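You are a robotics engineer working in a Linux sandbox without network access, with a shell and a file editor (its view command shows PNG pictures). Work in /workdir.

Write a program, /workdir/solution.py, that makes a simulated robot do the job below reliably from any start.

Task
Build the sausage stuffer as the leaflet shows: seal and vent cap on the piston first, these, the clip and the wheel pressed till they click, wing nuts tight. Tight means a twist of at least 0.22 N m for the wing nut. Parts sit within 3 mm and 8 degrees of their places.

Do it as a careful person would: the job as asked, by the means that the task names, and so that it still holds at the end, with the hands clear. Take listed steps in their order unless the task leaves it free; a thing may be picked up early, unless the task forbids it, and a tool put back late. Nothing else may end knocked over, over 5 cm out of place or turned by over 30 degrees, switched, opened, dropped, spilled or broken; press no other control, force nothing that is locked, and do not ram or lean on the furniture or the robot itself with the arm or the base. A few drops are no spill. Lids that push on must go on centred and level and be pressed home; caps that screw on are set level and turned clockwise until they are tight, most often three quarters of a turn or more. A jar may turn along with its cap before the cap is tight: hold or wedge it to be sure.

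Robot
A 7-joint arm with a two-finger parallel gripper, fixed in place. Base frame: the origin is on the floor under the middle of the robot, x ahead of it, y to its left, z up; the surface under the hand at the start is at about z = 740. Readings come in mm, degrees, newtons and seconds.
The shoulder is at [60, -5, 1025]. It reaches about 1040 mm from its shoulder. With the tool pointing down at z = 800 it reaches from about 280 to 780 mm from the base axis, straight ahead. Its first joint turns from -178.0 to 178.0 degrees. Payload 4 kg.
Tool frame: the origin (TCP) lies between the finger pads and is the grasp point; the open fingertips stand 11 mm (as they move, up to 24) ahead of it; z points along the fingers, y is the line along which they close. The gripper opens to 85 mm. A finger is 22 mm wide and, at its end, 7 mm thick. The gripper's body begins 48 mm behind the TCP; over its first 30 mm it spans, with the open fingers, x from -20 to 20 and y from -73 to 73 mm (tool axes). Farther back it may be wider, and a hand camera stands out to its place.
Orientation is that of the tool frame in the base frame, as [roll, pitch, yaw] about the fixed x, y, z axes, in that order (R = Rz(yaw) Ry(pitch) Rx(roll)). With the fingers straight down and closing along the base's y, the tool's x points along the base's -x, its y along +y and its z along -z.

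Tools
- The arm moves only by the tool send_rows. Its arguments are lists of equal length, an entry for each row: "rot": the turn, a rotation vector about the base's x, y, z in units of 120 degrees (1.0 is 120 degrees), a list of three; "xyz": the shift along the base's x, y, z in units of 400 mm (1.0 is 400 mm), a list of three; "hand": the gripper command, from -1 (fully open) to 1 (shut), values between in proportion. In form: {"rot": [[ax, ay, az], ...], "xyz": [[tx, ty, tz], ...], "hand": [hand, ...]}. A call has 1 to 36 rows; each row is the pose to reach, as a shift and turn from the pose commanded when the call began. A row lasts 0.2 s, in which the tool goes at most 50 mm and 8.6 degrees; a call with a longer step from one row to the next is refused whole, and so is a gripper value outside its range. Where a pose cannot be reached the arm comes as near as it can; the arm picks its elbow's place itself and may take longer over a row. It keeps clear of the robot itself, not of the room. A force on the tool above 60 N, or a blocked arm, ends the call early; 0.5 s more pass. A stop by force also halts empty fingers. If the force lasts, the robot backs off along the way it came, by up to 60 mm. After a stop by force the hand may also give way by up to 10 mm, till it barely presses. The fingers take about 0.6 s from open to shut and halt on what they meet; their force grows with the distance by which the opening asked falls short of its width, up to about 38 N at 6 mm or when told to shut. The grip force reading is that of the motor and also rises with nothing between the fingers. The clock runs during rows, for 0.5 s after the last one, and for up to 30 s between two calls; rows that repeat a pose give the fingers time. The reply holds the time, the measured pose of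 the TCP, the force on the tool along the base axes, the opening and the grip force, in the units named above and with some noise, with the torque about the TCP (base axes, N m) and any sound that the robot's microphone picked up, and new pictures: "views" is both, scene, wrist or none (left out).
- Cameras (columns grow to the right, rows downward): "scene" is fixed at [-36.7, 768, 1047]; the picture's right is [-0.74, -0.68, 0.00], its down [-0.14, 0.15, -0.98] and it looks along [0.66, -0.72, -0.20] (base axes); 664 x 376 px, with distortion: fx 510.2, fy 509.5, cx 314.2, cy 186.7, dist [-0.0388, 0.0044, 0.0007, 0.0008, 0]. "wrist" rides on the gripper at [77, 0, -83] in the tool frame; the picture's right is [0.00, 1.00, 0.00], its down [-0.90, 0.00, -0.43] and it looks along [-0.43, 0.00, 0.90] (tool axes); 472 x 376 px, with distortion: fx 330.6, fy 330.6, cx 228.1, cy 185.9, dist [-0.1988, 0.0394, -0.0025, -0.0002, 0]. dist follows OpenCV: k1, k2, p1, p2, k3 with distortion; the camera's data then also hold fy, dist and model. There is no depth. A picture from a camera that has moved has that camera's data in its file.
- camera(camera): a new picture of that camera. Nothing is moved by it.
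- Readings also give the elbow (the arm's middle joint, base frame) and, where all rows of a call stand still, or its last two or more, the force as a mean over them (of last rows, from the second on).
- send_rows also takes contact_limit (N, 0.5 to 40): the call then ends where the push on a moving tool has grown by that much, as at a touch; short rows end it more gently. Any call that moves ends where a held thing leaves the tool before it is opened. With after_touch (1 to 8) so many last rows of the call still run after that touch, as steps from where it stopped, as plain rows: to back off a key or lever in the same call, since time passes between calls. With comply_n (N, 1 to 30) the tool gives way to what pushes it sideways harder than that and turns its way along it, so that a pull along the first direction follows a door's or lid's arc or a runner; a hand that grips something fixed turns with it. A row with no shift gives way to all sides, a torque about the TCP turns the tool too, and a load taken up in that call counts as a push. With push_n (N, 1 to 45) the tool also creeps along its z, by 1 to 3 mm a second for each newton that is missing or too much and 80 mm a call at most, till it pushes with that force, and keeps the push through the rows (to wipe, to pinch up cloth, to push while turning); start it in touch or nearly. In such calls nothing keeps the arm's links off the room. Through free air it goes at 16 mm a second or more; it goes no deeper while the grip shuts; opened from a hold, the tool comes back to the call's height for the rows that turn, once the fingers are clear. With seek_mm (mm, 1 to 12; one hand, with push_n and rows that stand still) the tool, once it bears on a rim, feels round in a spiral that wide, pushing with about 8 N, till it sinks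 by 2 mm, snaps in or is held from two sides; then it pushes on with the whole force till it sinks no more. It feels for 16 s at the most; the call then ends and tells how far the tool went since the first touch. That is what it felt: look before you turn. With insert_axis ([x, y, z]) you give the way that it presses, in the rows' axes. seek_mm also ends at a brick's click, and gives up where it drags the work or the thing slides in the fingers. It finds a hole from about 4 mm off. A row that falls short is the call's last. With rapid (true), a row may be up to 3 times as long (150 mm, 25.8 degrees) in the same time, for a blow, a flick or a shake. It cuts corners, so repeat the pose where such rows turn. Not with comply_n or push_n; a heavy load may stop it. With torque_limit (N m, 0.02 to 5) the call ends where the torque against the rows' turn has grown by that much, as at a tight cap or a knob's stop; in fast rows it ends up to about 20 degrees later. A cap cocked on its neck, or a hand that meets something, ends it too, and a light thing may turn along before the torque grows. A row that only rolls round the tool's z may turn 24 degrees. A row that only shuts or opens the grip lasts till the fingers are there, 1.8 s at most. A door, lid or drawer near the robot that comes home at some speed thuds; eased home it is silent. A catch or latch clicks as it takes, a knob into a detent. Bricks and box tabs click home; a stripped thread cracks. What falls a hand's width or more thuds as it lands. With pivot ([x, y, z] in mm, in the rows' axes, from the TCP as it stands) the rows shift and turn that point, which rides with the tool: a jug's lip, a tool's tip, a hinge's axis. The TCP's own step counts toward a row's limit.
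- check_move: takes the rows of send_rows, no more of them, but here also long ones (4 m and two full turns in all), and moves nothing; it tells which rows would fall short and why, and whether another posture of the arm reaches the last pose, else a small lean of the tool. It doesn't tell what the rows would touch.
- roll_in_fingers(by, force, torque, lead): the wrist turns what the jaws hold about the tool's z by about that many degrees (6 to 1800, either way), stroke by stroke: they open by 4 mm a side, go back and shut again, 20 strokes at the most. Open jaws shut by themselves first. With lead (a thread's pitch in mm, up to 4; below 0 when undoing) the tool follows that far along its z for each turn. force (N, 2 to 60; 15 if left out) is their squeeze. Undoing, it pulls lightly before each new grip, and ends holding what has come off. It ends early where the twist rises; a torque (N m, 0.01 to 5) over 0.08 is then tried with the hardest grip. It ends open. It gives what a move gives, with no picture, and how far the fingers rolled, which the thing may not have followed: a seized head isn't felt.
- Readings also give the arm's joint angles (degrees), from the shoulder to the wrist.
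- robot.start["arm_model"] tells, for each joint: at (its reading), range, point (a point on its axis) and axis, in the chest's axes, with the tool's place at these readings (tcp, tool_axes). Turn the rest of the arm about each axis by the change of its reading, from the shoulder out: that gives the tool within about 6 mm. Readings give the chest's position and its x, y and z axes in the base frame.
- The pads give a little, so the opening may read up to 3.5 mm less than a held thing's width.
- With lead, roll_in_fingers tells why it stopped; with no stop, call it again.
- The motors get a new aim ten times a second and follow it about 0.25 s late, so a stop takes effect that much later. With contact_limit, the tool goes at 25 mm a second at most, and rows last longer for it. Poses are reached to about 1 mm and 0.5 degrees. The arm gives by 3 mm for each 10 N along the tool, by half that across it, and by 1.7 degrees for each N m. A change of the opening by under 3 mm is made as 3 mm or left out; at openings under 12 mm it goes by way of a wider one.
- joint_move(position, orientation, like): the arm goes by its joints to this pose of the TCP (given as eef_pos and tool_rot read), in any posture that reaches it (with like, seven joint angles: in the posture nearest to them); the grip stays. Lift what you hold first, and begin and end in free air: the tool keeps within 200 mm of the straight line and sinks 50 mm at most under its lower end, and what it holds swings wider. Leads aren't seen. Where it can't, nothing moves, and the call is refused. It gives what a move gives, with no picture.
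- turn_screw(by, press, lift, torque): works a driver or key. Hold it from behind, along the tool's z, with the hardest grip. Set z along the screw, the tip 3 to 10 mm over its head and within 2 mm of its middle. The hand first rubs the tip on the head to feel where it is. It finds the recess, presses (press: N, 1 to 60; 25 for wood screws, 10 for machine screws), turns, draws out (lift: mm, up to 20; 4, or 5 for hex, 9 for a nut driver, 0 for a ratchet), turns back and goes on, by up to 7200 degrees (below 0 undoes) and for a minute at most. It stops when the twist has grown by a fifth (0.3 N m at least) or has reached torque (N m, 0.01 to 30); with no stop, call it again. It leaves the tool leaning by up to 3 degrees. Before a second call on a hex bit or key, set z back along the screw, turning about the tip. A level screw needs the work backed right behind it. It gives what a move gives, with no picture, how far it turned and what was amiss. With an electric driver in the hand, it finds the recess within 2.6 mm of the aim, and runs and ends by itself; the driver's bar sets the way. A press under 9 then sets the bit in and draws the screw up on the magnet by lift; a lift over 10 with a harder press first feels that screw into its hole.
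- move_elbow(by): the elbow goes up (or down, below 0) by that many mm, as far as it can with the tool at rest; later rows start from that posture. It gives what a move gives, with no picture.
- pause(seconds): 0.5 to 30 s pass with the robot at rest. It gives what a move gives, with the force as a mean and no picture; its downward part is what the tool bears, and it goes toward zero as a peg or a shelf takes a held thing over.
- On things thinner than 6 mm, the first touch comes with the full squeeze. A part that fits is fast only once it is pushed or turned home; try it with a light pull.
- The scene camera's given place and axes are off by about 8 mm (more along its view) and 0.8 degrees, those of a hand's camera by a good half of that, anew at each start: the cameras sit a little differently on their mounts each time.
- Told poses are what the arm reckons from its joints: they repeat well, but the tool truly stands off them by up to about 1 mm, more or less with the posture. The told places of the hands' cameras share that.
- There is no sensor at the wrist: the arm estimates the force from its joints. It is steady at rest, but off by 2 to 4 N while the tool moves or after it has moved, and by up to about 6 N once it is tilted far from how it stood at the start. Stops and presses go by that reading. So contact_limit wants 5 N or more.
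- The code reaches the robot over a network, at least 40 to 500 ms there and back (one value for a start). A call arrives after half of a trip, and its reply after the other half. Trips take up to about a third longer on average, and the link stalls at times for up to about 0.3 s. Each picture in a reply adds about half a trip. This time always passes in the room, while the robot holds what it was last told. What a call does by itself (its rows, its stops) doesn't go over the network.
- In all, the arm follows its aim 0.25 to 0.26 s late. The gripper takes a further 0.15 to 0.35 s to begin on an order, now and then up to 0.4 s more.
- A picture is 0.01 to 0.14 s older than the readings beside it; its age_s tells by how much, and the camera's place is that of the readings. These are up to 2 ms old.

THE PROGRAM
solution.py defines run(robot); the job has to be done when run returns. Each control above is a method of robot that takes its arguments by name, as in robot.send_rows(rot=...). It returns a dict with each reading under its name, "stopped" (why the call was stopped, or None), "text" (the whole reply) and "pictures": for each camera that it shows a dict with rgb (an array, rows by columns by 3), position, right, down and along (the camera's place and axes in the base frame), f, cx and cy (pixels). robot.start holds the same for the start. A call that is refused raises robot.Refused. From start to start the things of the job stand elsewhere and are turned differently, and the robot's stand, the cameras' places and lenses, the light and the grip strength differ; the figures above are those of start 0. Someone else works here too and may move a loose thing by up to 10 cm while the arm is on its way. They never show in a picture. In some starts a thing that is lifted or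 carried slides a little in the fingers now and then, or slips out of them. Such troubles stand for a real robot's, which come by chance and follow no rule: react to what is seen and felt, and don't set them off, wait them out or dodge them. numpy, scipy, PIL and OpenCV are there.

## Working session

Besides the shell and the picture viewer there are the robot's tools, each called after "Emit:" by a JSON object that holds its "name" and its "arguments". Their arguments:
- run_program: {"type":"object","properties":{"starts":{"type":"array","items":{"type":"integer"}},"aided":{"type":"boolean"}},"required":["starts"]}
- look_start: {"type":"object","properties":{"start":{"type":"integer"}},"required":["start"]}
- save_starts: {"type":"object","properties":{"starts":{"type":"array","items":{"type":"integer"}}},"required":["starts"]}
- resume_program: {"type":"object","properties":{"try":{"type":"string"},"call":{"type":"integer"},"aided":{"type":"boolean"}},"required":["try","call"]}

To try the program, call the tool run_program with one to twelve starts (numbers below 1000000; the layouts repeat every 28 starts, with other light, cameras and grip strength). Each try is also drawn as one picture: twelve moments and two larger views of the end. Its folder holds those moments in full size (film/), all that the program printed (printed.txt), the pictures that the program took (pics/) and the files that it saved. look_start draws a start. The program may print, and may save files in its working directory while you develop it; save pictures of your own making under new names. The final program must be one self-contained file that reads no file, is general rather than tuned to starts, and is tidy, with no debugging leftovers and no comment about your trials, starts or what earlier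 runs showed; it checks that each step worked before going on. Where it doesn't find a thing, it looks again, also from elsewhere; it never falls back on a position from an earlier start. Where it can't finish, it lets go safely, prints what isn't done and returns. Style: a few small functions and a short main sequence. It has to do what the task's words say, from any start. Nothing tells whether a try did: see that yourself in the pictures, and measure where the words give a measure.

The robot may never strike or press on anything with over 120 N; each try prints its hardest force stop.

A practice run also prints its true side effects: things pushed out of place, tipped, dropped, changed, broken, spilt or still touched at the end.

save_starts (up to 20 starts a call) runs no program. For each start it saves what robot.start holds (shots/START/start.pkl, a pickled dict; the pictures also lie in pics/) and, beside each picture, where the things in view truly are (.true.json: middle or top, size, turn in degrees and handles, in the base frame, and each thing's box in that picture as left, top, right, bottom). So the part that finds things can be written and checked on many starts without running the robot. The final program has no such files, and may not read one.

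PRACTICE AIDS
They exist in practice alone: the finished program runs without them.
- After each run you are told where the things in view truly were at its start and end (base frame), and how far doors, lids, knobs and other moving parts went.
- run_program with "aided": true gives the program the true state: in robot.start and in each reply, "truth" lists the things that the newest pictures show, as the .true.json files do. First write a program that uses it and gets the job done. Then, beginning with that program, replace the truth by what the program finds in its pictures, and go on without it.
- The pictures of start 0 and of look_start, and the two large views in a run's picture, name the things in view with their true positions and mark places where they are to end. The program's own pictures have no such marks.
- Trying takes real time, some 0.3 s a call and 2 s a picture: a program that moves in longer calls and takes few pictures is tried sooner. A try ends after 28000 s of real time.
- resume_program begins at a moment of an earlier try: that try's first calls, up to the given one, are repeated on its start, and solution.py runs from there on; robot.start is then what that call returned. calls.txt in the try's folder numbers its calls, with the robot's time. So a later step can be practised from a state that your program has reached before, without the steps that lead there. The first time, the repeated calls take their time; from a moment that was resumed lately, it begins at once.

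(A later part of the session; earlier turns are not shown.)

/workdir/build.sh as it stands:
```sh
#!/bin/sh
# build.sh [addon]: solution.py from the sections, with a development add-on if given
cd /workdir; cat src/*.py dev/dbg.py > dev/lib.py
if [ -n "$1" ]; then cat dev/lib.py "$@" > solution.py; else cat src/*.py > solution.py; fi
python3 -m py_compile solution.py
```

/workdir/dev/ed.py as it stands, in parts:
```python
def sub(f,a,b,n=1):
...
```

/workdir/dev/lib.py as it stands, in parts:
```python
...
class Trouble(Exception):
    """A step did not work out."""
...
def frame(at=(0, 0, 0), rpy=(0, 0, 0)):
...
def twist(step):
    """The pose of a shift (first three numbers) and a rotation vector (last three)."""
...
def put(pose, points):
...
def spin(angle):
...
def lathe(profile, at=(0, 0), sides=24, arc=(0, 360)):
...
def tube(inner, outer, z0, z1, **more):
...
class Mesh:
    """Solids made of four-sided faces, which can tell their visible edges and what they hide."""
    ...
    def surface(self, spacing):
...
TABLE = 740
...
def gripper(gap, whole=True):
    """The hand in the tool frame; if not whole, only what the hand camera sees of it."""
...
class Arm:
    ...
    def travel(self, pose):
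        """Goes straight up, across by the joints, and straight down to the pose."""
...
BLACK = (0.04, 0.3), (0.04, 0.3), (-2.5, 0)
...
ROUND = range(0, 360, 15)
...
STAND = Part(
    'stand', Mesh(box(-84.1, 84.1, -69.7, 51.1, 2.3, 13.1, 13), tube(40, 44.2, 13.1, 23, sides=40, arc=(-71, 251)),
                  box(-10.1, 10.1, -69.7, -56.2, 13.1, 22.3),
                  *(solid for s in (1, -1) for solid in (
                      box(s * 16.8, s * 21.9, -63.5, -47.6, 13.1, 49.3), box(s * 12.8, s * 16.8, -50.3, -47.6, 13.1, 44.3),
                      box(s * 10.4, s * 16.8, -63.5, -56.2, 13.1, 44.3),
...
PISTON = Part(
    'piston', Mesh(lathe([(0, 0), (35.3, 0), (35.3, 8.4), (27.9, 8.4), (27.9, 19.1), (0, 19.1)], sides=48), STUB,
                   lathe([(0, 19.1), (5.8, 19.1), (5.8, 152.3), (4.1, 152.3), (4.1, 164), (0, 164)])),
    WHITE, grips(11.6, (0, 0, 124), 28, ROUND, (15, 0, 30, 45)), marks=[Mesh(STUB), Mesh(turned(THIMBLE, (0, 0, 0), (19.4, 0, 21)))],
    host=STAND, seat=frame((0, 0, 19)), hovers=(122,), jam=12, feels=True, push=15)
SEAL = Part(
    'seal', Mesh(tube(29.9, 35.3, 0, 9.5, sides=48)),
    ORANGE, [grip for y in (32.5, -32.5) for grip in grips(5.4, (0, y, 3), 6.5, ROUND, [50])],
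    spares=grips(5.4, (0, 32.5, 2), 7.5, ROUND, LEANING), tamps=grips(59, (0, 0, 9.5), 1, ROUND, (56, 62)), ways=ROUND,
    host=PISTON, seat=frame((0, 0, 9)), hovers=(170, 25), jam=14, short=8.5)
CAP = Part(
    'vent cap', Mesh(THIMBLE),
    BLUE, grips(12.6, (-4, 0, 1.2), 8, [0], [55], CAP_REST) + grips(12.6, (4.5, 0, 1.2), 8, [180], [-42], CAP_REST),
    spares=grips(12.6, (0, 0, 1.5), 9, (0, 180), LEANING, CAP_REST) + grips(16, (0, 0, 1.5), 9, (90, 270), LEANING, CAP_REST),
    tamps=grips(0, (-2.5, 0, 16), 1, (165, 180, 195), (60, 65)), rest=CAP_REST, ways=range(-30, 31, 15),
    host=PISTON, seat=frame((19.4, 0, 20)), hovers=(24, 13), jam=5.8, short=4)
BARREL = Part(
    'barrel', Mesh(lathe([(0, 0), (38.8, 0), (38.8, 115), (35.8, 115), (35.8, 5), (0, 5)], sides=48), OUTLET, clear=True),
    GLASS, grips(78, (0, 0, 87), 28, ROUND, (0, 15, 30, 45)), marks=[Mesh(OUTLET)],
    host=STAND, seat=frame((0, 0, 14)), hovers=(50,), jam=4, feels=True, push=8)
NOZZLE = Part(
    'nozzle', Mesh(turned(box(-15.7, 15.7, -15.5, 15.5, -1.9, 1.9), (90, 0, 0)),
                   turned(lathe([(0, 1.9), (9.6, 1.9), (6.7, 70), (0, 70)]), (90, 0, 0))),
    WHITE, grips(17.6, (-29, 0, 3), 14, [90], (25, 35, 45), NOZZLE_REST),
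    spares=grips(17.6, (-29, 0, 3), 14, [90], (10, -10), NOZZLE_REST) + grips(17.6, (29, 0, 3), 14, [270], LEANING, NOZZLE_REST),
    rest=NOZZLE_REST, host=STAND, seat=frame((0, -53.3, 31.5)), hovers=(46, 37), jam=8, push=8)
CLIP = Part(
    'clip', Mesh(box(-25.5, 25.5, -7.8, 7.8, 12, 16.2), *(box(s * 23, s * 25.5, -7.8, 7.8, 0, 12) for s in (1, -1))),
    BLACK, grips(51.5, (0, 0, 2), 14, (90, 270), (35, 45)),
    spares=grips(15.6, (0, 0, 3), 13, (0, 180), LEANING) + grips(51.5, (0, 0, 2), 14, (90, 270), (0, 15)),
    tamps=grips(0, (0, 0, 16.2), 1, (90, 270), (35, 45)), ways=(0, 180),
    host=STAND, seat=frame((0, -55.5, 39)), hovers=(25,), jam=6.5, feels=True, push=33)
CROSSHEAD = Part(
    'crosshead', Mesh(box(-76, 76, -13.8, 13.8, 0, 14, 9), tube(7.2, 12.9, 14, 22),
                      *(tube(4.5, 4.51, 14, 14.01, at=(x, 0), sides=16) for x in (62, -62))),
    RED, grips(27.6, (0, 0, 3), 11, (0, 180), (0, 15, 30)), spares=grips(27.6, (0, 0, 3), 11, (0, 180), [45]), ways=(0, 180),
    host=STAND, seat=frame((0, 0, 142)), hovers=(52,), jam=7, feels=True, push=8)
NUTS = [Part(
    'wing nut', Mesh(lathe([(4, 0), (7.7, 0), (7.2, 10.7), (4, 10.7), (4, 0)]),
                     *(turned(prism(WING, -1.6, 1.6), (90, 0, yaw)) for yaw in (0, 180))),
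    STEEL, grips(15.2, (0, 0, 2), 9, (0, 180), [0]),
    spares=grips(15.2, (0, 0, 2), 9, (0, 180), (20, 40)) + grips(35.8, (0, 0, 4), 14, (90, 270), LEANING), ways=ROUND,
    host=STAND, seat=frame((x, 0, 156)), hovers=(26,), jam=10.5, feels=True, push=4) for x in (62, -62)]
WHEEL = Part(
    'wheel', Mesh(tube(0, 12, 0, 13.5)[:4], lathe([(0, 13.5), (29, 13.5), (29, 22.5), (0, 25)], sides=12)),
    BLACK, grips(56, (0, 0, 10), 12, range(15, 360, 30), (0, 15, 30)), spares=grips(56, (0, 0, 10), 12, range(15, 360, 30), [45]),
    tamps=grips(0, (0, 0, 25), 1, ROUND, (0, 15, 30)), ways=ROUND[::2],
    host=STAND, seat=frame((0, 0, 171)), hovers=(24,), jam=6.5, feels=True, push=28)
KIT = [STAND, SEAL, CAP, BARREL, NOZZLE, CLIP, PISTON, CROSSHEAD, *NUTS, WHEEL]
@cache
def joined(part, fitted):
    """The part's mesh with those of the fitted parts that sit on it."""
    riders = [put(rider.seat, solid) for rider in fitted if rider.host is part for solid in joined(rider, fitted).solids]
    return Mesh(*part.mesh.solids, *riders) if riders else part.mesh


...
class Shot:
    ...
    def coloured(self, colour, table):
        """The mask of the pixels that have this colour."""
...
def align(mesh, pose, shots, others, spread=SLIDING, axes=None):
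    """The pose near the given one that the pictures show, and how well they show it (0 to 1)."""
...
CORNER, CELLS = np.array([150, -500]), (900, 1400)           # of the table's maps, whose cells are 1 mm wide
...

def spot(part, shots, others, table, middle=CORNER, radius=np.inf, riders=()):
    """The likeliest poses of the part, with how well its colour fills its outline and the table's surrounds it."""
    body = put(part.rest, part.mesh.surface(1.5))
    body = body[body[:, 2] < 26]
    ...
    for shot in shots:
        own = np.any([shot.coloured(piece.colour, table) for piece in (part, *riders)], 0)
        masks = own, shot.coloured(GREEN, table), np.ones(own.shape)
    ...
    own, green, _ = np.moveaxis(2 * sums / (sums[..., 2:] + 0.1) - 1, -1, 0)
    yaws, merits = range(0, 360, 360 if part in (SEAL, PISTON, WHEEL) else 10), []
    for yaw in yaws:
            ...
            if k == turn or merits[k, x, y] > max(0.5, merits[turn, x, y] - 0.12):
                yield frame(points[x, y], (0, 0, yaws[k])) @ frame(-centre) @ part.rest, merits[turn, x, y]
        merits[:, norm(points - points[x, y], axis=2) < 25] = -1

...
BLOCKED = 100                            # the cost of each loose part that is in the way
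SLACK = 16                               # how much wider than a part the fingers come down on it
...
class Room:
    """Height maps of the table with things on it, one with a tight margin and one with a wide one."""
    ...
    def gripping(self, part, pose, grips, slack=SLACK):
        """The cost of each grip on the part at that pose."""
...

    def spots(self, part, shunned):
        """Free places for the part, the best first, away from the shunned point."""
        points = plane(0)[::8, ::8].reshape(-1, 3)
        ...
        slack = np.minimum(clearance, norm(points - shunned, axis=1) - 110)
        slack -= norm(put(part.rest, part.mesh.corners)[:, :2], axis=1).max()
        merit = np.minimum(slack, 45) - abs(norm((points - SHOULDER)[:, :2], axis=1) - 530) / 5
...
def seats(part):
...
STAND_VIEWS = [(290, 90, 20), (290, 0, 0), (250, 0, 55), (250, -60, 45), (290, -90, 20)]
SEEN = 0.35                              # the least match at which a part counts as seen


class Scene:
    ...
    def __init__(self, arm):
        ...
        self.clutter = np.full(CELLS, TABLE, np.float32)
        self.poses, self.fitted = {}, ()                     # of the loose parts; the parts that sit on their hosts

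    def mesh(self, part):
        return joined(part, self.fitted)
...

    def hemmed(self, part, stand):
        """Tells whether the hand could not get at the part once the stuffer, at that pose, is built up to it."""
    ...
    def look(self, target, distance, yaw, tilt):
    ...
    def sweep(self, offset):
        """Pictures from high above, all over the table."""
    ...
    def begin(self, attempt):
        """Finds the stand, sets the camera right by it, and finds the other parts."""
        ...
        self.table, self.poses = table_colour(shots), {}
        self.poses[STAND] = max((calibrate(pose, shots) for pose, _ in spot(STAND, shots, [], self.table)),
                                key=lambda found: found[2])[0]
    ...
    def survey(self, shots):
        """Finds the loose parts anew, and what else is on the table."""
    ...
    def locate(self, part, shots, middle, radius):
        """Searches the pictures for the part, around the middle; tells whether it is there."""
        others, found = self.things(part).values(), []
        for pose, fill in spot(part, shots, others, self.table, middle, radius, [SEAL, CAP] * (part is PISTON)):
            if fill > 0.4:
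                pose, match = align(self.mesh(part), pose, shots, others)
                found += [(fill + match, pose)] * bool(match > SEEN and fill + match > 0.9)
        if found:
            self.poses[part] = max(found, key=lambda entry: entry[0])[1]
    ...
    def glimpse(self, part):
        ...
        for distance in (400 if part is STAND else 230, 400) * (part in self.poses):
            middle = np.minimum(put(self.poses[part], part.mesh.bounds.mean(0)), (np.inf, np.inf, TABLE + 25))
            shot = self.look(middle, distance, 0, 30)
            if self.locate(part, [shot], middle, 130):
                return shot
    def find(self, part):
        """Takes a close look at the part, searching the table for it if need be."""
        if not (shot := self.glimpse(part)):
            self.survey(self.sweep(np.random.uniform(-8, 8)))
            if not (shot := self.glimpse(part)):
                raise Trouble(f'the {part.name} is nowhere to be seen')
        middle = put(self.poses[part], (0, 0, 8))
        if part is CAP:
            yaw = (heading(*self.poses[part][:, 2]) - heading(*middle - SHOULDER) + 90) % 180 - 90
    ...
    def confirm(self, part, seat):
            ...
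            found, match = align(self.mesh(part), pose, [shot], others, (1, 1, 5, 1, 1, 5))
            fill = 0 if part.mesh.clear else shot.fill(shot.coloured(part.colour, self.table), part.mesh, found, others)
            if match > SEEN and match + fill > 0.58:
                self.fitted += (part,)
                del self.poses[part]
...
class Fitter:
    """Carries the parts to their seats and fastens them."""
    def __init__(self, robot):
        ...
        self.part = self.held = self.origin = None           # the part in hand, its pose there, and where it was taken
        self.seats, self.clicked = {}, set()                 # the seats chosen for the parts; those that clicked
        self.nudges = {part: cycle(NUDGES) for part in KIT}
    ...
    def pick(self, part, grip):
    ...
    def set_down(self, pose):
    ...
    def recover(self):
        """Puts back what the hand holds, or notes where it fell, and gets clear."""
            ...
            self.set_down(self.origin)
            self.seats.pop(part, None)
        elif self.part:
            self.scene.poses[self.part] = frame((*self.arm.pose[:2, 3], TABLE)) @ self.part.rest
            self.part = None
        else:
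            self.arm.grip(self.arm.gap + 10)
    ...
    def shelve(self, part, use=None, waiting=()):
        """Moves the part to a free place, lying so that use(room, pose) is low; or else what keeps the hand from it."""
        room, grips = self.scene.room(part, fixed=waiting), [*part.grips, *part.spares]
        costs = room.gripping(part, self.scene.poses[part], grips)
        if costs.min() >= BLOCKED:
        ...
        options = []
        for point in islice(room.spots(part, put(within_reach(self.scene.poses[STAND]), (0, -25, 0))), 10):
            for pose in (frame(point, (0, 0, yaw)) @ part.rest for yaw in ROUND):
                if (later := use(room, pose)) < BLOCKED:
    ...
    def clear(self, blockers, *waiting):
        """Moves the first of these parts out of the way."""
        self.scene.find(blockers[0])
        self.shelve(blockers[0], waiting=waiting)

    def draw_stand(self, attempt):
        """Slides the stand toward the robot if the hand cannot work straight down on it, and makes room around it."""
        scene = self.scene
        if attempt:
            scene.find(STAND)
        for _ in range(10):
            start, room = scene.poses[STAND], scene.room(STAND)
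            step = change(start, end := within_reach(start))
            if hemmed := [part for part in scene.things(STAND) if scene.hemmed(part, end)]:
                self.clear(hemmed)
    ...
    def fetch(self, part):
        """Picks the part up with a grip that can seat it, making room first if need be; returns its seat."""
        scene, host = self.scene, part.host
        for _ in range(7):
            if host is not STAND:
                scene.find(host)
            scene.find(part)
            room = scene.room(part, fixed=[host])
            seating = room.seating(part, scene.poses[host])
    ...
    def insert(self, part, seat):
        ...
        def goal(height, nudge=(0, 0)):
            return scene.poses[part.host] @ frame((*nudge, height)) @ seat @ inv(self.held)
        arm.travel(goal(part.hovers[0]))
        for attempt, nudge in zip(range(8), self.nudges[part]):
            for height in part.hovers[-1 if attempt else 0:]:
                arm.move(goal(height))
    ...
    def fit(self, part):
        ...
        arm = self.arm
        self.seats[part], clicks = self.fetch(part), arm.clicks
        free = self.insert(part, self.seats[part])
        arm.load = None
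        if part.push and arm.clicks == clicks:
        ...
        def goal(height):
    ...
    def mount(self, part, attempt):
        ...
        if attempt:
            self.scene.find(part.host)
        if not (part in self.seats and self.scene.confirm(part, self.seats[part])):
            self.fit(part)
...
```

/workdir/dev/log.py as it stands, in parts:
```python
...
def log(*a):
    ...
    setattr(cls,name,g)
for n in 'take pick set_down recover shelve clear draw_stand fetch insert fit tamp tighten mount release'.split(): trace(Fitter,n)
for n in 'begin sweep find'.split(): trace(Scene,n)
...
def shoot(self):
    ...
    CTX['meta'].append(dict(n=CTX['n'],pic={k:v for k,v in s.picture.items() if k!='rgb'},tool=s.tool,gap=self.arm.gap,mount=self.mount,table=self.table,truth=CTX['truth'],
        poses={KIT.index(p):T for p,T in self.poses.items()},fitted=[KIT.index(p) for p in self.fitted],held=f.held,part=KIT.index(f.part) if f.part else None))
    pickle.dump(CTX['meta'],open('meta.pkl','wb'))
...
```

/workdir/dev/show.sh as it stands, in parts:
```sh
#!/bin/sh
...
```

View /workdir/tmp/a.png

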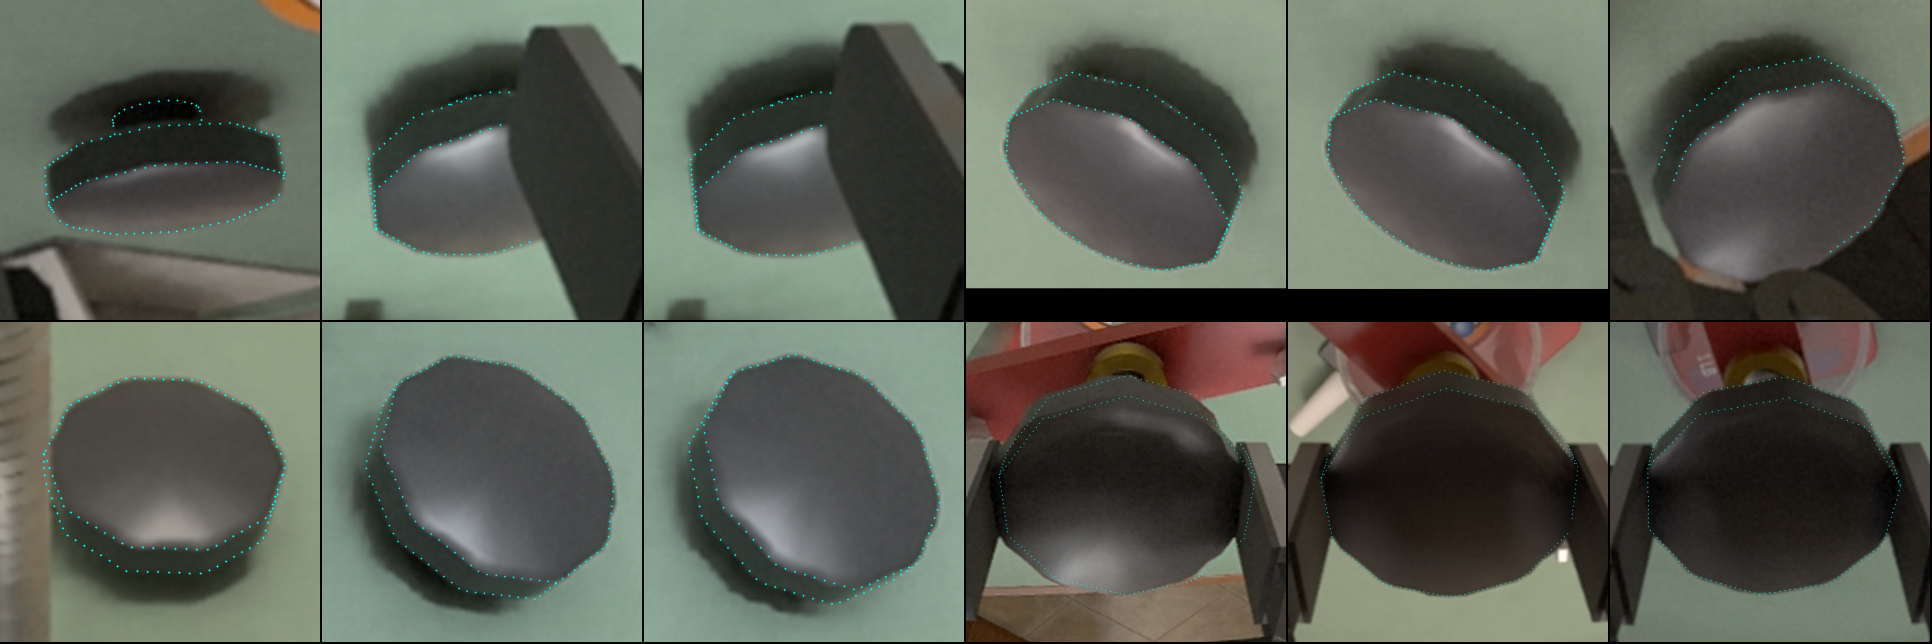

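```bash
cd /workdir; grep -h -A3 "insert wheel" runs/033_start{5,9,17,20}/log.txt | head -3 | cut -c1-150; for r in 5 9 17 20 23 24; do awk '/insert wheel/{f=1} f&&/ gap /{print $0; exit}' runs/033_start$r/log.txt | sed 's/.*gap//' | cut -c1-6; done | tr '\n' ' '; cp -r src old/src_033; cd dev; cat > /tmp/e.py <<'E'
from ed import sub
sub('c_parts.py','''    'wheel', Mesh(tube(0, 12, 0, 13.5)[:4], lathe([(0, 13.5), (29, 13.5), (29, 22.5), (0, 25)], sides=12)),
    BLACK, grips(56, (0, 0, 10), 12, range(15, 360, 30), (0, 15, 30)), spares=grips(56, (0, 0, 10), 12, range(15, 360, 30), [45]),
''','''    'wheel', Mesh(lathe([(4.8, 12), (4.8, 0), (11, 0), (11, 12)]),
                  lathe([(0, 12), (29.6, 12.5), (29.6, 21.5), (26, 24), (0, 25)], sides=10)),
    BLACK, grips(57, (0, 0, 10), 12, range(0, 360, 36), (0, 15, 30)), spares=grips(57, (0, 0, 10), 12, range(0, 360, 36), [45]),
''')
sub('c_parts.py','''

@cache
def joined(''','''

class Fall:
    """Another way in which a part can lie. Turning it by that angle about y is a step back to its usual rest."""

    def __init__(self, part, rpy, turn, width, x, z, depth):
        def laid(angle):
            pose = frame(rpy=(0, angle, 0)) @ frame(rpy=rpy)
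            points = put(pose, part.mesh.corners)
            return frame(-points.min(0) - np.ptp(points, axis=0) * (0.5, 0.5, 0)) @ pose

        def leaning(forward, backward):
            return grips(width, (x, 0, z), depth, [0], forward, self.rest) + grips(width, (-x, 0, z), depth, [180], backward, self.rest)
        self.part, self.rest, self.onto = part, laid(0), laid(turn)
        self.holds, self.turns = leaning((0, 20), (0, -20)), leaning([max(turn / 2, turn - 45)], [-min(turn / 2, 45)])


FALLS = [Fall(CAP, (0, 0, 180), 60, 12.6, -3, 1.5, 11),
         Fall(BARREL, (0, -90, 0), 90, 78, -40, 28, 15),
         Fall(NOZZLE, (-90, 0, 90), 98, 17, -7.5, 20, 12),
         Fall(CLIP, (-90, 0, 90), 90, 51.5, -9.5, 1.5, 14),
         Fall(CLIP, (180, 0, 90), 90, 51.5, -9.5, 1.5, 14),
         Fall(PISTON, (0, -101.5, 0), 101.5, 11.6, 10, 12, 15),
         Fall(CROSSHEAD, (-90, 0, 90), 60, 25.8, -18.5, 2.5, 11),
         Fall(CROSSHEAD, (0, 180, 0), 105, 27.6, 0, 8, 13),
         *(Fall(nut, (-98, 0, 90), 98, 35.8, -7, 1.2, 8) for nut in NUTS),
         Fall(WHEEL, (0, -37, 0), 37, 57, 0, 11, 18),
         Fall(WHEEL, (0, 180, 0), 105, 57, 0, 1.5, 11)]


@cache
def joined(''')
sub('e_search.py','''def spot(part, shots, others, table, middle=CORNER, radius=np.inf, riders=()):
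    """The likeliest poses of the part, with how well its colour fills its outline and the table's surrounds it."""
    body = put(part.rest, part.mesh.surface(1.5))''','''def spot(part, rest, shots, others, table, middle=CORNER, radius=np.inf):
    """The likeliest poses of the part in that rest, with how well its colour fills its outline and the table's surrounds it."""
    body = put(rest, part.mesh.surface(1.5))''')
sub('e_search.py','''for piece in (part, *riders)], 0)''','''for piece in KIT if part in (piece, piece.host) and piece.host is not STAND or piece is part], 0)''')
sub('e_search.py','''        own = np.any([shot.coloured(piece.colour, table) for piece in KIT if part in (piece, piece.host) and piece.host is not STAND or piece is part], 0)''','''        own = np.any([shot.coloured(piece.colour, table) for piece in [part] + [SEAL, CAP] * (part is PISTON)], 0)''')
sub('e_search.py','''360 if part in (SEAL, PISTON, WHEEL) else 10)''','''360 if part in (SEAL, PISTON) and rest is part.rest else 10)''')
sub('e_search.py','''frame(-centre) @ part.rest,''','''frame(-centre) @ rest,''')
sub('f_plan.py','''        slack -= norm(put(part.rest, part.mesh.corners)[:, :2], axis=1).max()''','''        slack -= norm(put(rest, part.mesh.corners)[:, :2], axis=1).max()''')
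sub('f_plan.py','''    def spots(self, part, shunned):
        """Free places for the part, the best first''','''    def spots(self, part, rest, shunned):
        """Free places for the part in that rest, the best first''')
sub('g_scene.py','''spot(STAND, shots, [], self.table)''','''spot(STAND, STAND.rest, shots, [], self.table)''')
sub('g_scene.py','''the parts that sit on their hosts
''','''the parts that sit on their hosts
        self.upset = set()                                   # the parts that may have fallen over
''')
sub('g_scene.py','''    def hemmed(self, part, stand):''','''    def fall(self, part):
        """How the part has fallen over, if it has."""
        return next((fall for fall in FALLS if fall.part is part and fall.rest[2, :3] @ self.poses[part][2, :3] > 0.99), None)

    def hemmed(self, part, stand):''')
sub('g_scene.py','''        for pose, fill in spot(part, shots, others, self.table, middle, radius, [SEAL, CAP] * (part is PISTON)):
            if fill > 0.4:
                pose, match = align(self.mesh(part), pose, shots, others)
                found += [(fill + match, pose)] * bool(match > SEEN and fill + match > 0.9)
''','''        for rest in [part.rest] + [fall.rest for fall in FALLS if fall.part is part and part in self.upset]:
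            for pose, fill in spot(part, rest, shots, others, self.table, middle, radius):
                if fill > 0.4:
                    pose, match = align(self.mesh(part), pose, shots, others)
                    found += [(fill / 3 + match if part in self.upset else fill + match, pose)] * bool(match > SEEN and fill + match > 0.9)
''')
sub('g_scene.py','''            self.survey(self.sweep(np.random.uniform(-8, 8)))
''','''            self.upset.add(part)
            self.survey(self.sweep(np.random.uniform(-8, 8)))
''')
sub('g_scene.py','''        middle = put(self.poses[part], (0, 0, 8))
        if part is CAP:''','''        if part in self.upset:
            middle = self.middle(part)
            self.locate(part, [shot] + [self.look(middle, 220, yaw, 55) for yaw in (-45, 45)], middle, 130)
        if self.fall(part):
            return
        middle = put(self.poses[part], (0, 0, 8))
        if part is CAP:''')
sub('g_scene.py','''            middle = np.minimum(put(self.poses[part], part.mesh.bounds.mean(0)), (np.inf, np.inf, TABLE + 25))
            shot = self.look(middle, distance, 0, 30)
            if self.locate(part, [shot], middle, 130):''','''            shot = self.look(self.middle(part), distance, 0, 30)
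            if self.locate(part, [shot], self.middle(part), 130):''')
sub('g_scene.py','''    def fall(self, part):''','''    def middle(self, part):
        return np.minimum(put(self.poses[part], part.mesh.bounds.mean(0)), (np.inf, np.inf, TABLE + 25))

    def fall(self, part):''')
sub('g_scene.py','''            fill = 0 if part.mesh.clear else shot.fill(shot.coloured(part.colour, self.table), part.mesh, found, others)
            if match > SEEN and match + fill > 0.58:
''','''            fill = shot.fill(shot.coloured(part.colour, self.table), part.mesh, found, others)
            if match > 0.3 and fill > 0.4 if part in VIVID else match > 0.48:
''')
sub('g_scene.py','''at which a part counts as seen
''','''at which a part counts as seen
VIVID = SEAL, CAP, CLIP, WHEEL           # the parts whose colour sets them off from what they sit on
''')
sub('h_fitter.py','''            self.scene.poses[self.part] = frame((*self.arm.pose[:2, 3], TABLE)) @ self.part.rest
''','''            self.scene.poses[self.part] = frame((*self.arm.pose[:2, 3], TABLE)) @ self.part.rest
            self.scene.upset.add(self.part)
''')
sub('h_fitter.py','''        room, grips = self.scene.room(part, fixed=waiting), [*part.grips, *part.spares]
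        costs =''','''        room, rest, grips = self.scene.room(part, fixed=waiting), part.rest, [*part.grips, *part.spares]
        if fall := self.scene.fall(part):
            if room.gripping(part, self.scene.poses[part], fall.turns).min() < BLOCKED:
                rest, grips, use = fall.onto, fall.turns, lambda room, pose: 0
            else:
                rest, grips, use = fall.rest, fall.holds, lambda room, pose: room.gripping(part, pose, fall.turns).min()
        costs =''')
sub('h_fitter.py','''room.spots(part, put(''','''room.spots(part, rest, put(''')
sub('h_fitter.py','''(0, 0, yaw)) @ part.rest for yaw in ROUND''','''(0, 0, yaw)) @ rest for yaw in ROUND''')
sub('h_fitter.py','''        for _ in range(7):
            if host is not STAND:
                scene.find(host)
            scene.find(part)
''','''        for _ in range(7):
            if host is not STAND:
                self.right(host)
            self.right(part)
''')
sub('h_fitter.py','''        self.scene.find(blockers[0])
        self.shelve(blockers[0], waiting=waiting)
''','''        self.scene.find(blockers[0])
        self.shelve(blockers[0], waiting=waiting)

    def right(self, part):
        """Finds the part and, if it has fallen over, turns it back."""
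        for _ in range(7):
            self.scene.find(part)
            if not self.scene.fall(part):
                return
            self.shelve(part)
        raise Trouble(f'the {part.name} keeps lying the wrong way')
''')
sub('h_fitter.py','''        arm.travel(goal(part.hovers[0]))
''','''        arm.travel(goal(part.hovers[0]))
        self.seats[part] = seat
''')
sub('h_fitter.py','''        self.seats[part], clicks = self.fetch(part), arm.clicks
        free = self.insert(part, self.seats[part])
''','''        self.seats.pop(part, None)
        seat, clicks = self.fetch(part), arm.clicks
        free = self.insert(part, seat)
''')
sub('h_fitter.py','''            self.scene.find(part.host)
''','''            self.right(part.host)
''')
sub('h_fitter.py','''# the seats chosen for the parts; those that clicked''','''# the seats that parts were brought to; the parts that clicked''')
E
PYTHONPATH=. python3 /tmp/e.py; sed -i "s/'take pick set_down/'right take pick set_down/; s/fitted=\[KIT.index(p) for p in self.fitted\],held/upset=[KIT.index(p) for p in self.upset],fitted=[KIT.index(p) for p in self.fitted],held/" log.py; cd ..; ./build.sh dev/log.py; cd dev; cat > t10.py <<'E'
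from lib import *
room=Room(np.full(CELLS,TABLE,np.float32),{},())
for f in FALLS:
    p=f.part; P=lambda rest,y: frame((520,150,TABLE),(0,0,y))@rest
    a=np.array([room.gripping(p,P(f.rest,y),f.turns) for y in ROUND]); b=np.array([room.gripping(p,P(f.onto,y),f.turns) for y in ROUND]); h=np.array([room.gripping(p,P(f.rest,y),f.holds) for y in ROUND])
    low=lambda rest,g: put(rest@g.pose,gripper(round(min(85,g.width+SLACK))).corners)[:,2].min()
    low2=lambda rest,g: put(rest@g.pose,gripper(round(g.width)).corners)[:,2].min()
    print('%-10s'%p.name,'pick',np.isfinite(a).sum(0),'place',np.isfinite(b).sum(0),'hold',np.isfinite(h).sum(0),'low',[vec([low(f.rest,g),low2(f.rest,g),low2(f.onto,g)]) for g in f.turns],'upright %.0f'%np.degrees(np.arccos(min(1,f.onto[2,:3]@p.rest[2,:3]))))
    
ims=[]
for f in FALLS:
  for g in f.turns:
    im=np.full((200,200,3),255,np.uint8); px=lambda q:np.c_[100+(q[:,0]-put(f.rest@g.pose,(0,0,10))[0])*2,190-q[:,2]*2].round().astype(np.int32)
    for q in put(f.rest,f.part.mesh.quads): cv2.fillConvexPoly(im,px(q),(170,170,170))
    for q in put(f.rest@g.pose,gripper(round(g.width)).quads): cv2.polylines(im,[px(q)],True,(0,0,200))
    cv2.line(im,(0,190),(200,190),(0,120,0)); ims.append(im)
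tile(ims,8)
E
python3 t10.py
```

```text
 734   1434   insert wheel [0.0 0.0 171.0 | 0.0 0.0 30.0]
 739   1442    align wheel d (0.5 -0.2 -0.0 -1.7 0.5 -0.0) m 0.43 [651.4 226.3 935.1 | -1.8 -0.8 -34.5] est-true (0.5 -0.3 -0.5) yaw -35/97 tilt 1
 739   1442    SIGHT wheel px 2.3 old est-true (-0.1 -0.5 -0.4) yaw -34/97 tilt 1 fit est-true (0.4 -0.6 -0.4) yaw -34/97 tilt 1
 57.3   57.6   58.1   58.0   57.5   58.0  vent cap   pick [20 19] place [19 20] hold [21 20 21 23] low ['(1.9 1.4 1.5)', '(1.9 1.4 1.5)'] upright 30
barrel     pick [10 12] place [13 10] hold [21 20 21 23] low ['(29.7 27.8 81.7)', '(29.7 27.8 81.7)'] upright 0
nozzle     pick [10 14] place [13  9] hold [21 20 21 23] low ['(20.3 19.8 3.3)', '(20.4 19.8 3.5)'] upright 0
clip       pick [13 14] place [14 13] hold [21 20 21 23] low ['(4.0 1.4 1.9)', '(4.0 1.4 1.9)'] upright 0
clip       pick [13 14] place [14 13] hold [21 20 21 23] low ['(4.0 1.4 1.6)', '(4.0 1.4 1.6)'] upright 90
piston     pick [10 13] place [13  9] hold [21 20 21 22] low ['(12.0 11.7 50.8)', '(12.2 11.8 52.2)'] upright 0
crosshead  pick [19 18] place [20 20] hold [21 20 21 23] low ['(3.7 2.4 19.4)', '(3.7 2.4 19.4)'] upright 30
crosshead  pick [11 14] place [13  8] hold [21 20 21 23] low ['(8.6 7.8 56.4)', '(9.0 7.8 57.7)'] upright 75
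wing nut   pick [10 14] place [13 10] hold [21 20 21 23] low ['(2.4 1.0 -0.4)', '(2.6 1.0 -1.0)'] upright 0
wing nut   pick [10 14] place [13 10] hold [21 20 21 23] low ['(2.4 1.0 -0.4)', '(2.6 1.0 -1.0)'] upright 0
wheel      pick [20 22] place [22 20] hold [21 20 21 23] low ['(14.9 10.9 5.9)', '(14.9 10.9 5.9)'] upright 0
wheel      pick [10 14] place [13 11] hold [21 20 21 23] low ['(3.3 1.2 11.5)', '(4.2 1.3 12.1)'] upright 75
```

View /workdir/tmp/a.png

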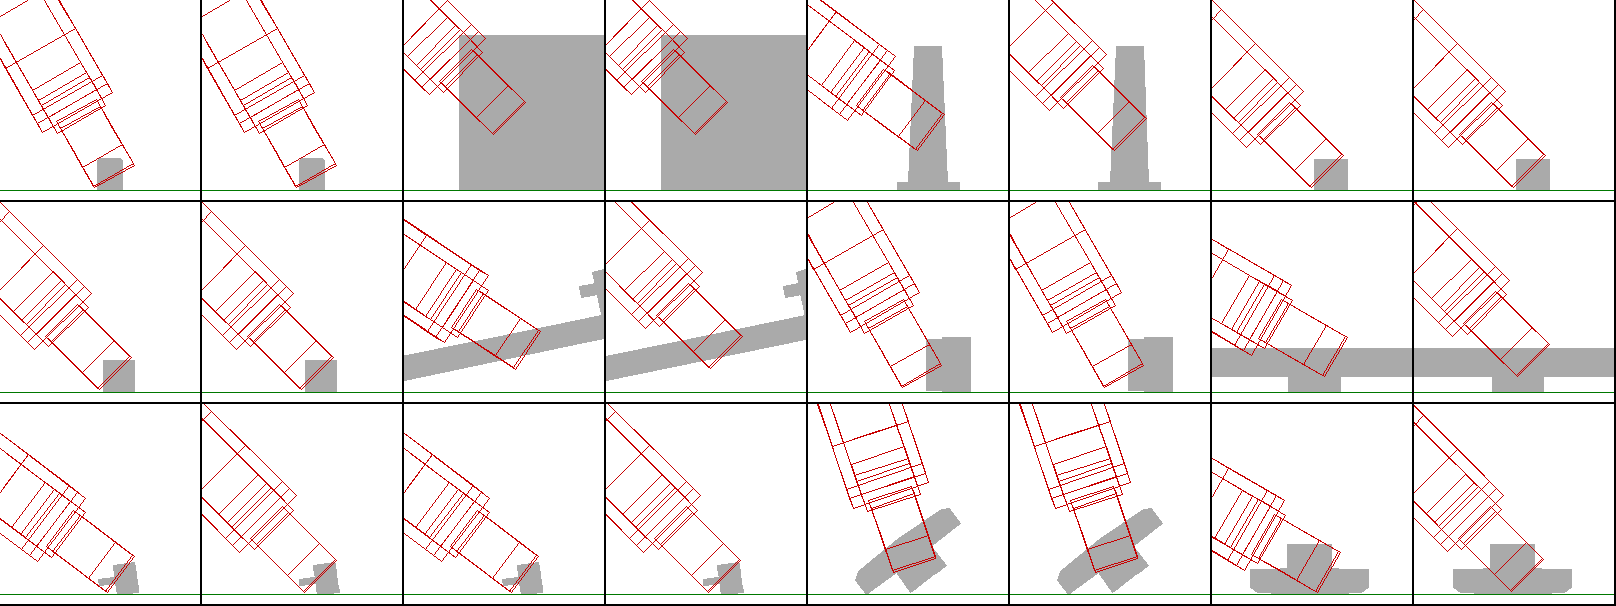

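```bash
cd /workdir; sed -i 's/Fall(nut, (-98, 0, 90), 98, 35.8, -7, 1.2, 8)/Fall(nut, (-98, 0, 90), 75, 35.8, -5.5, 1.2, 8)/; s/grips(57, /grips(57.5, /g; s/, 57, 0, /, 57.5, 0, /' src/c_parts.py; cat > dev/tip.py <<'E'


# ======== lay parts over, then let the program right them
def lay(f,part,gs,angle):
    sc=f.scene; sc.find(part); room=sc.room(part); costs=room.gripping(part,sc.poses[part],gs); best=(np.inf,)
    for g,c in zip(gs,costs):
        if c>=BLOCKED: continue
        for sgn in (1,-1):
            R=twist(np.r_[0,0,0,sgn*angle*(sc.poses[part]@g.pose)[:3,1]])@sc.poses[part]; R[:3,3]=0
            q=put(R,sc.mesh(part).corners); R=frame(-q.min(0)-np.ptp(q,axis=0)*(.5,.5,0))@R
            for pt in islice(room.spots(part,R,sc.poses[STAND][:3,3]),2):
                for y in RNG.permutation(ROUND)[:8]:
                    P=frame(pt,(0,0,y))@R; t=room.gripping(part,P,[g])[0]+c
                    if t<min(best[0],BLOCKED): best=(t,g,P)
    if len(best)<2: raise Trouble('cannot lay')
    f.pick(part,best[1]); f.set_down(best[2]); sc.upset.add(part)
def tilt_of(f,part):
    T=f.arm.robot.camera(camera='wrist')['truth']; c=[t for t in T if t['name']==TRUE_NAME[part.name]]
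    if not c: return 'unseen'
    t=min(c,key=lambda t:norm(f.scene.poses[part][:2,3]-t['centre'][:2])); return 'tilt %s z %s'%(t['tilt'],t['centre'][2])
def around(part,gs,yaws): return [Grip(spin(y)@g.pose,g.width,0) for g in gs for y in yaws]
def F(part,k=0): return [x for x in FALLS if x.part is part][k]
def run(robot):
    global RNG
    RNG=np.random.default_rng(int(robot.start['eef_pos'][0]*10+robot.start['truth'][0]['centre'][1]))
    f=Fitter(Counted(robot)); sc=f.scene; sc.begin(0)
    W=range(0,360,36)
    plans=dict(nut=(NUTS[0],[(grips(35.8,(-10,0,2),14,(90,270),[45])+grips(35.8,(10,0,2),14,(90,270),[-45]),85)]),
      clip=(CLIP,[(around(CLIP,F(CLIP).turns,(0,180)),90)]),
      clip2=(CLIP,[(around(CLIP,F(CLIP).turns,(0,180)),90),(F(CLIP,1).turns,90)]),
      wheel=(WHEEL,[(grips(57.5,(0,0,10),12,W,[60]),104)]),
      wheel37=(WHEEL,[(grips(57.5,(0,0,10),12,W,[20]),38)]),
      piston=(PISTON,[(around(PISTON,F(PISTON).turns,range(0,360,45)),101)]),
      barrel=(BARREL,[(around(BARREL,F(BARREL).turns,range(0,360,45)),90)]),
      nozzle=(NOZZLE,[(F(NOZZLE).turns,98)]),
      cap=(CAP,[(CAP.grips,90)]),
      cross=(CROSSHEAD,[(around(CROSSHEAD,F(CROSSHEAD).turns,(0,180)),60)]),
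      cross2=(CROSSHEAD,[(grips(27.6,(0,0,3),11,(0,180),[60]),104)]))
    names=list(plans); k=int(RNG.integers(2))
    for name in WHICH or names:
        part,steps=plans[name]; log('=====',name)
        try:
            for gs,a in steps: lay(f,part,gs,a)
            before=tilt_of(f,part); n=CTX['n']
            for attempt in range(3):
                try:
                    if attempt: f.recover()
                    f.right(part); break
                except Trouble as e: print('  ',name,e)
            print(name,'from call',n,before,'->',tilt_of(f,part),'in',CTX['n']-n,'calls')
        except (Trouble,robot.Refused) as e:
            print(name,'not laid:',e); f.recover()
WHICH=None
E
./build.sh dev/log.py dev/tip.py
```

```text
(no output)
```

Emit:
{"name": "run_program", "arguments": {"starts": [17], "aided": true}}

```text
start 17: the program ran to its end; ended at 1614 s after 812 calls; force stops 0; side effects: none; picture: runs/034_start17/film.png
truly, at the start (base frame, mm): stuffer stand middle [606.0, 194.0, 824.0], turned -89.0 degrees; stuffer barrel middle [634.0, 398.0, 797.0], turned -69.0 degrees; stuffing nozzle middle [411.0, 226.0, 751.0], turned -93.0 degrees; stuffer piston middle [650.0, -11.0, 822.0], turned -152.0 degrees; stuffer crosshead middle [437.0, 17.0, 751.0], turned -46.0 degrees; nozzle clip middle [395.0, 462.0, 748.0], turned -100.0 degrees; piston seal middle [483.0, 422.0, 745.0], turned -95.0 degrees; vent cap middle [358.0, 126.0, 746.0], turned -11.0 degrees; wing nut middle [475.0, 95.0, 750.0], turned -108.0 degrees; wing nut middle [391.0, 328.0, 750.0], turned 162.0 degrees; hand wheel middle [700.0, -118.0, 752.0], turned 58.0 degrees
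truly, at the end (base frame, mm): stuffer stand middle [606.0, 194.0, 824.0], turned -89.0 degrees; stuffer barrel middle [687.0, -121.0, 797.0], turned -53.0 degrees; stuffing nozzle middle [614.0, 397.0, 751.0], turned -105.0 degrees; stuffer piston middle [631.0, -2.0, 822.0], turned -100.0 degrees; stuffer crosshead middle [438.0, 17.0, 751.0], turned -46.0 degrees; nozzle clip middle [582.0, -99.0, 748.0], turned -120.0 degrees; piston seal middle [483.0, 422.0, 745.0], turned -95.0 degrees; vent cap middle [358.0, 126.0, 746.0], turned -11.0 degrees; wing nut middle [475.0, 95.0, 750.0], turned -108.0 degrees; wing nut middle [433.0, 278.0, 750.0], turned 163.0 degrees; hand wheel middle [468.0, 319.0, 752.0], turned -105.0 degrees; yellow sprouting tier middle [466.0, -240.0, 761.0], turned 61.0 degrees; orange sprouting tier middle [641.0, -264.0, 761.0], turned 11.0 degrees
nut not laid: the wing nut is not where it was
clip from call 96 tilt 90 z 748.0 -> tilt 0 z 748.0 in 58 calls
clip2 not laid: a pose was out of reach
wheel from call 223 tilt 180 z 752.0 -> tilt 0 z 752.0 in 100 calls
wheel37 from call 366 tilt 37 z 756.0 -> tilt 0 z 752.0 in 57 calls
piston from call 466 tilt 101 z 760.0 -> tilt 0 z 822.0 in 78 calls
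barrel from call 588 tilt 90 z 782.0 -> tilt 0 z 797.0 in 61 calls
   nozzle the nozzle cannot be gripped
nozzle from call 683 tilt 90 z 776.0 -> tilt 8 z 751.0 in 77 calls
cap not laid: cannot lay
cross not laid: cannot lay
cross2 not laid: a pose was out of reach
```

```bash
cd /workdir; grep -n "=====\|TROUBLE\|REFUSED" runs/034_start17/log.txt | cut -c1-250; dev/show.sh 034_start17 50 70; dev/show.sh 034_start17 683 720 250
```

```text
23:  52    110 ===== nut
29:  62    131   TROUBLE the wing nut is not where it was
31:  64    135 ===== clip
50: 130    254    REFUSED joint_move it found no way there; nothing moved {'position': [568.3170634342702, -92.10015289047129, 969.7223356222778], 'orientation': [180.0, -45.00015902888624, -30.000000000000004], 'like': [3.1176898712711387, 16.119540
57: 154    296 ===== clip2
65: 183    356  REFUSED joint_move it found no way there; nothing moved {'position': [625.0499423883841, 72.37256002340668, 975.6490365511361], 'orientation': [165.7743645572924, -39.30580268481341, 33.83953591947797], 'like': [-1.220240134538657, 21
66: 185    360  REFUSED joint_move it found no way there; nothing moved {'position': [549.3717974907775, 52.841173526798165, 984.4817751543461], 'orientation': [165.0429136557488, -3.912889841121562, 76.50359276452532], 'like': [4.459519730922686, 25
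67: 188    364  TROUBLE a pose was out of reach
73: 198    385 ===== wheel
109: 323    652 ===== wheel37
135: 423    864 ===== piston
156: 503   1015    REFUSED joint_move it found no way there; nothing moved {'position': [712.0553757018554, -82.47387058026838, 1032.4172757766653], 'orientation': [130.1441568985095, -21.374396069383952, 75.37600810065942], 'like': [-13.467520546041
157: 505   1017    REFUSED joint_move it found no way there; nothing moved {'position': [617.0841722809092, -11.456956610423873, 1019.3777808823329], 'orientation': [180.0, -56.499999999999986, 30.000000000000004], 'like': [-22.851280819062044, 20.39
166: 544   1089 ===== barrel
195: 649   1282 ===== nozzle
210: 703   1386   TROUBLE the nozzle cannot be gripped
227: 760   1505 ===== cap
234: 774   1547 ===== cross
238: 779   1556 ===== cross2
245: 798   1586  REFUSED joint_move it found no way there; nothing moved {'position': [471.39658600874964, 360.97674388644873, 1002.1653669498129], 'orientation': [169.25739123808333, -37.06393068335981, 59.77081815925215], 'like': [40.97848855552327
246: 800   1589  REFUSED joint_move it found no way there; nothing moved {'position': [444.1611270157469, 248.11799746666995, 1032.0301023163388], 'orientation': [165.5997181450544, -1.9494161905497658, 97.86808781494605], 'like': [36.4677328332849, 
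247: 803   1594  TROUBLE a pose was out of reach
 52 110 calibrate [615.2 193.2 740.0 | 0.0 0.0 -89.4] (-1.3 -1.5 -0.2 -0.1 0.1 -0.0) m 0.68
 52 110 ===== nut
 52 110 find wing nut0
 56 119 locate wing nut0 0.73+0.72 [391.5 328.3 740.0 | 0.0 0.0 -17.1] e (0.5 0.3 -0.5) yaw -17/162 tilt 0
 56 119 pick wing nut0 grip(36)
 56 119 take wing nut0 grip(36)
 62 131 align wing nut0 d (0.1 -0.1 0.0 0.0 0.0 0.9) m 0.04 [391.6 328.2 740.0 | 0.0 0.0 -16.3] e (-41.4 50.2 -0.5) yaw -16/163 tilt 0
 62 131 TROUBLE the wing nut is not where it was
 62 131 recover
 64 135 ===== clip
 64 135 find clip
 69 144 locate clip 0.89+0.59 [395.6 461.6 740.0 | 0.0 0.0 78.8] e (0.6 -0.4 0.1) yaw 79/-100 tilt 0
 69 144 pick clip grip(52)
 69 144 take clip grip(52)
 683 1343 right nozzle
 683 1343 find nozzle
 690 1357 locate nozzle 0.42+0.27 [551.5 -179.7 741.9 | -90.0 0.0 41.1] e (0.5 -0.7 -0.1) yaw 41/41 tilt 90
 703 1386 locate nozzle 0.35 [551.0 -179.9 741.9 | -90.0 -0.0 131.0] 
 703 1386 shelve nozzle
 703 1386 TROUBLE the nozzle cannot be gripped
 703 1386 recover
 704 1390 right nozzle
 704 1390 find nozzle
 708 1396 locate nozzle 0.40 [551.3 -179.9 741.9 | -90.0 0.0 41.0] e (0.3 -0.9 -0.1) yaw 41/41 tilt 90
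```

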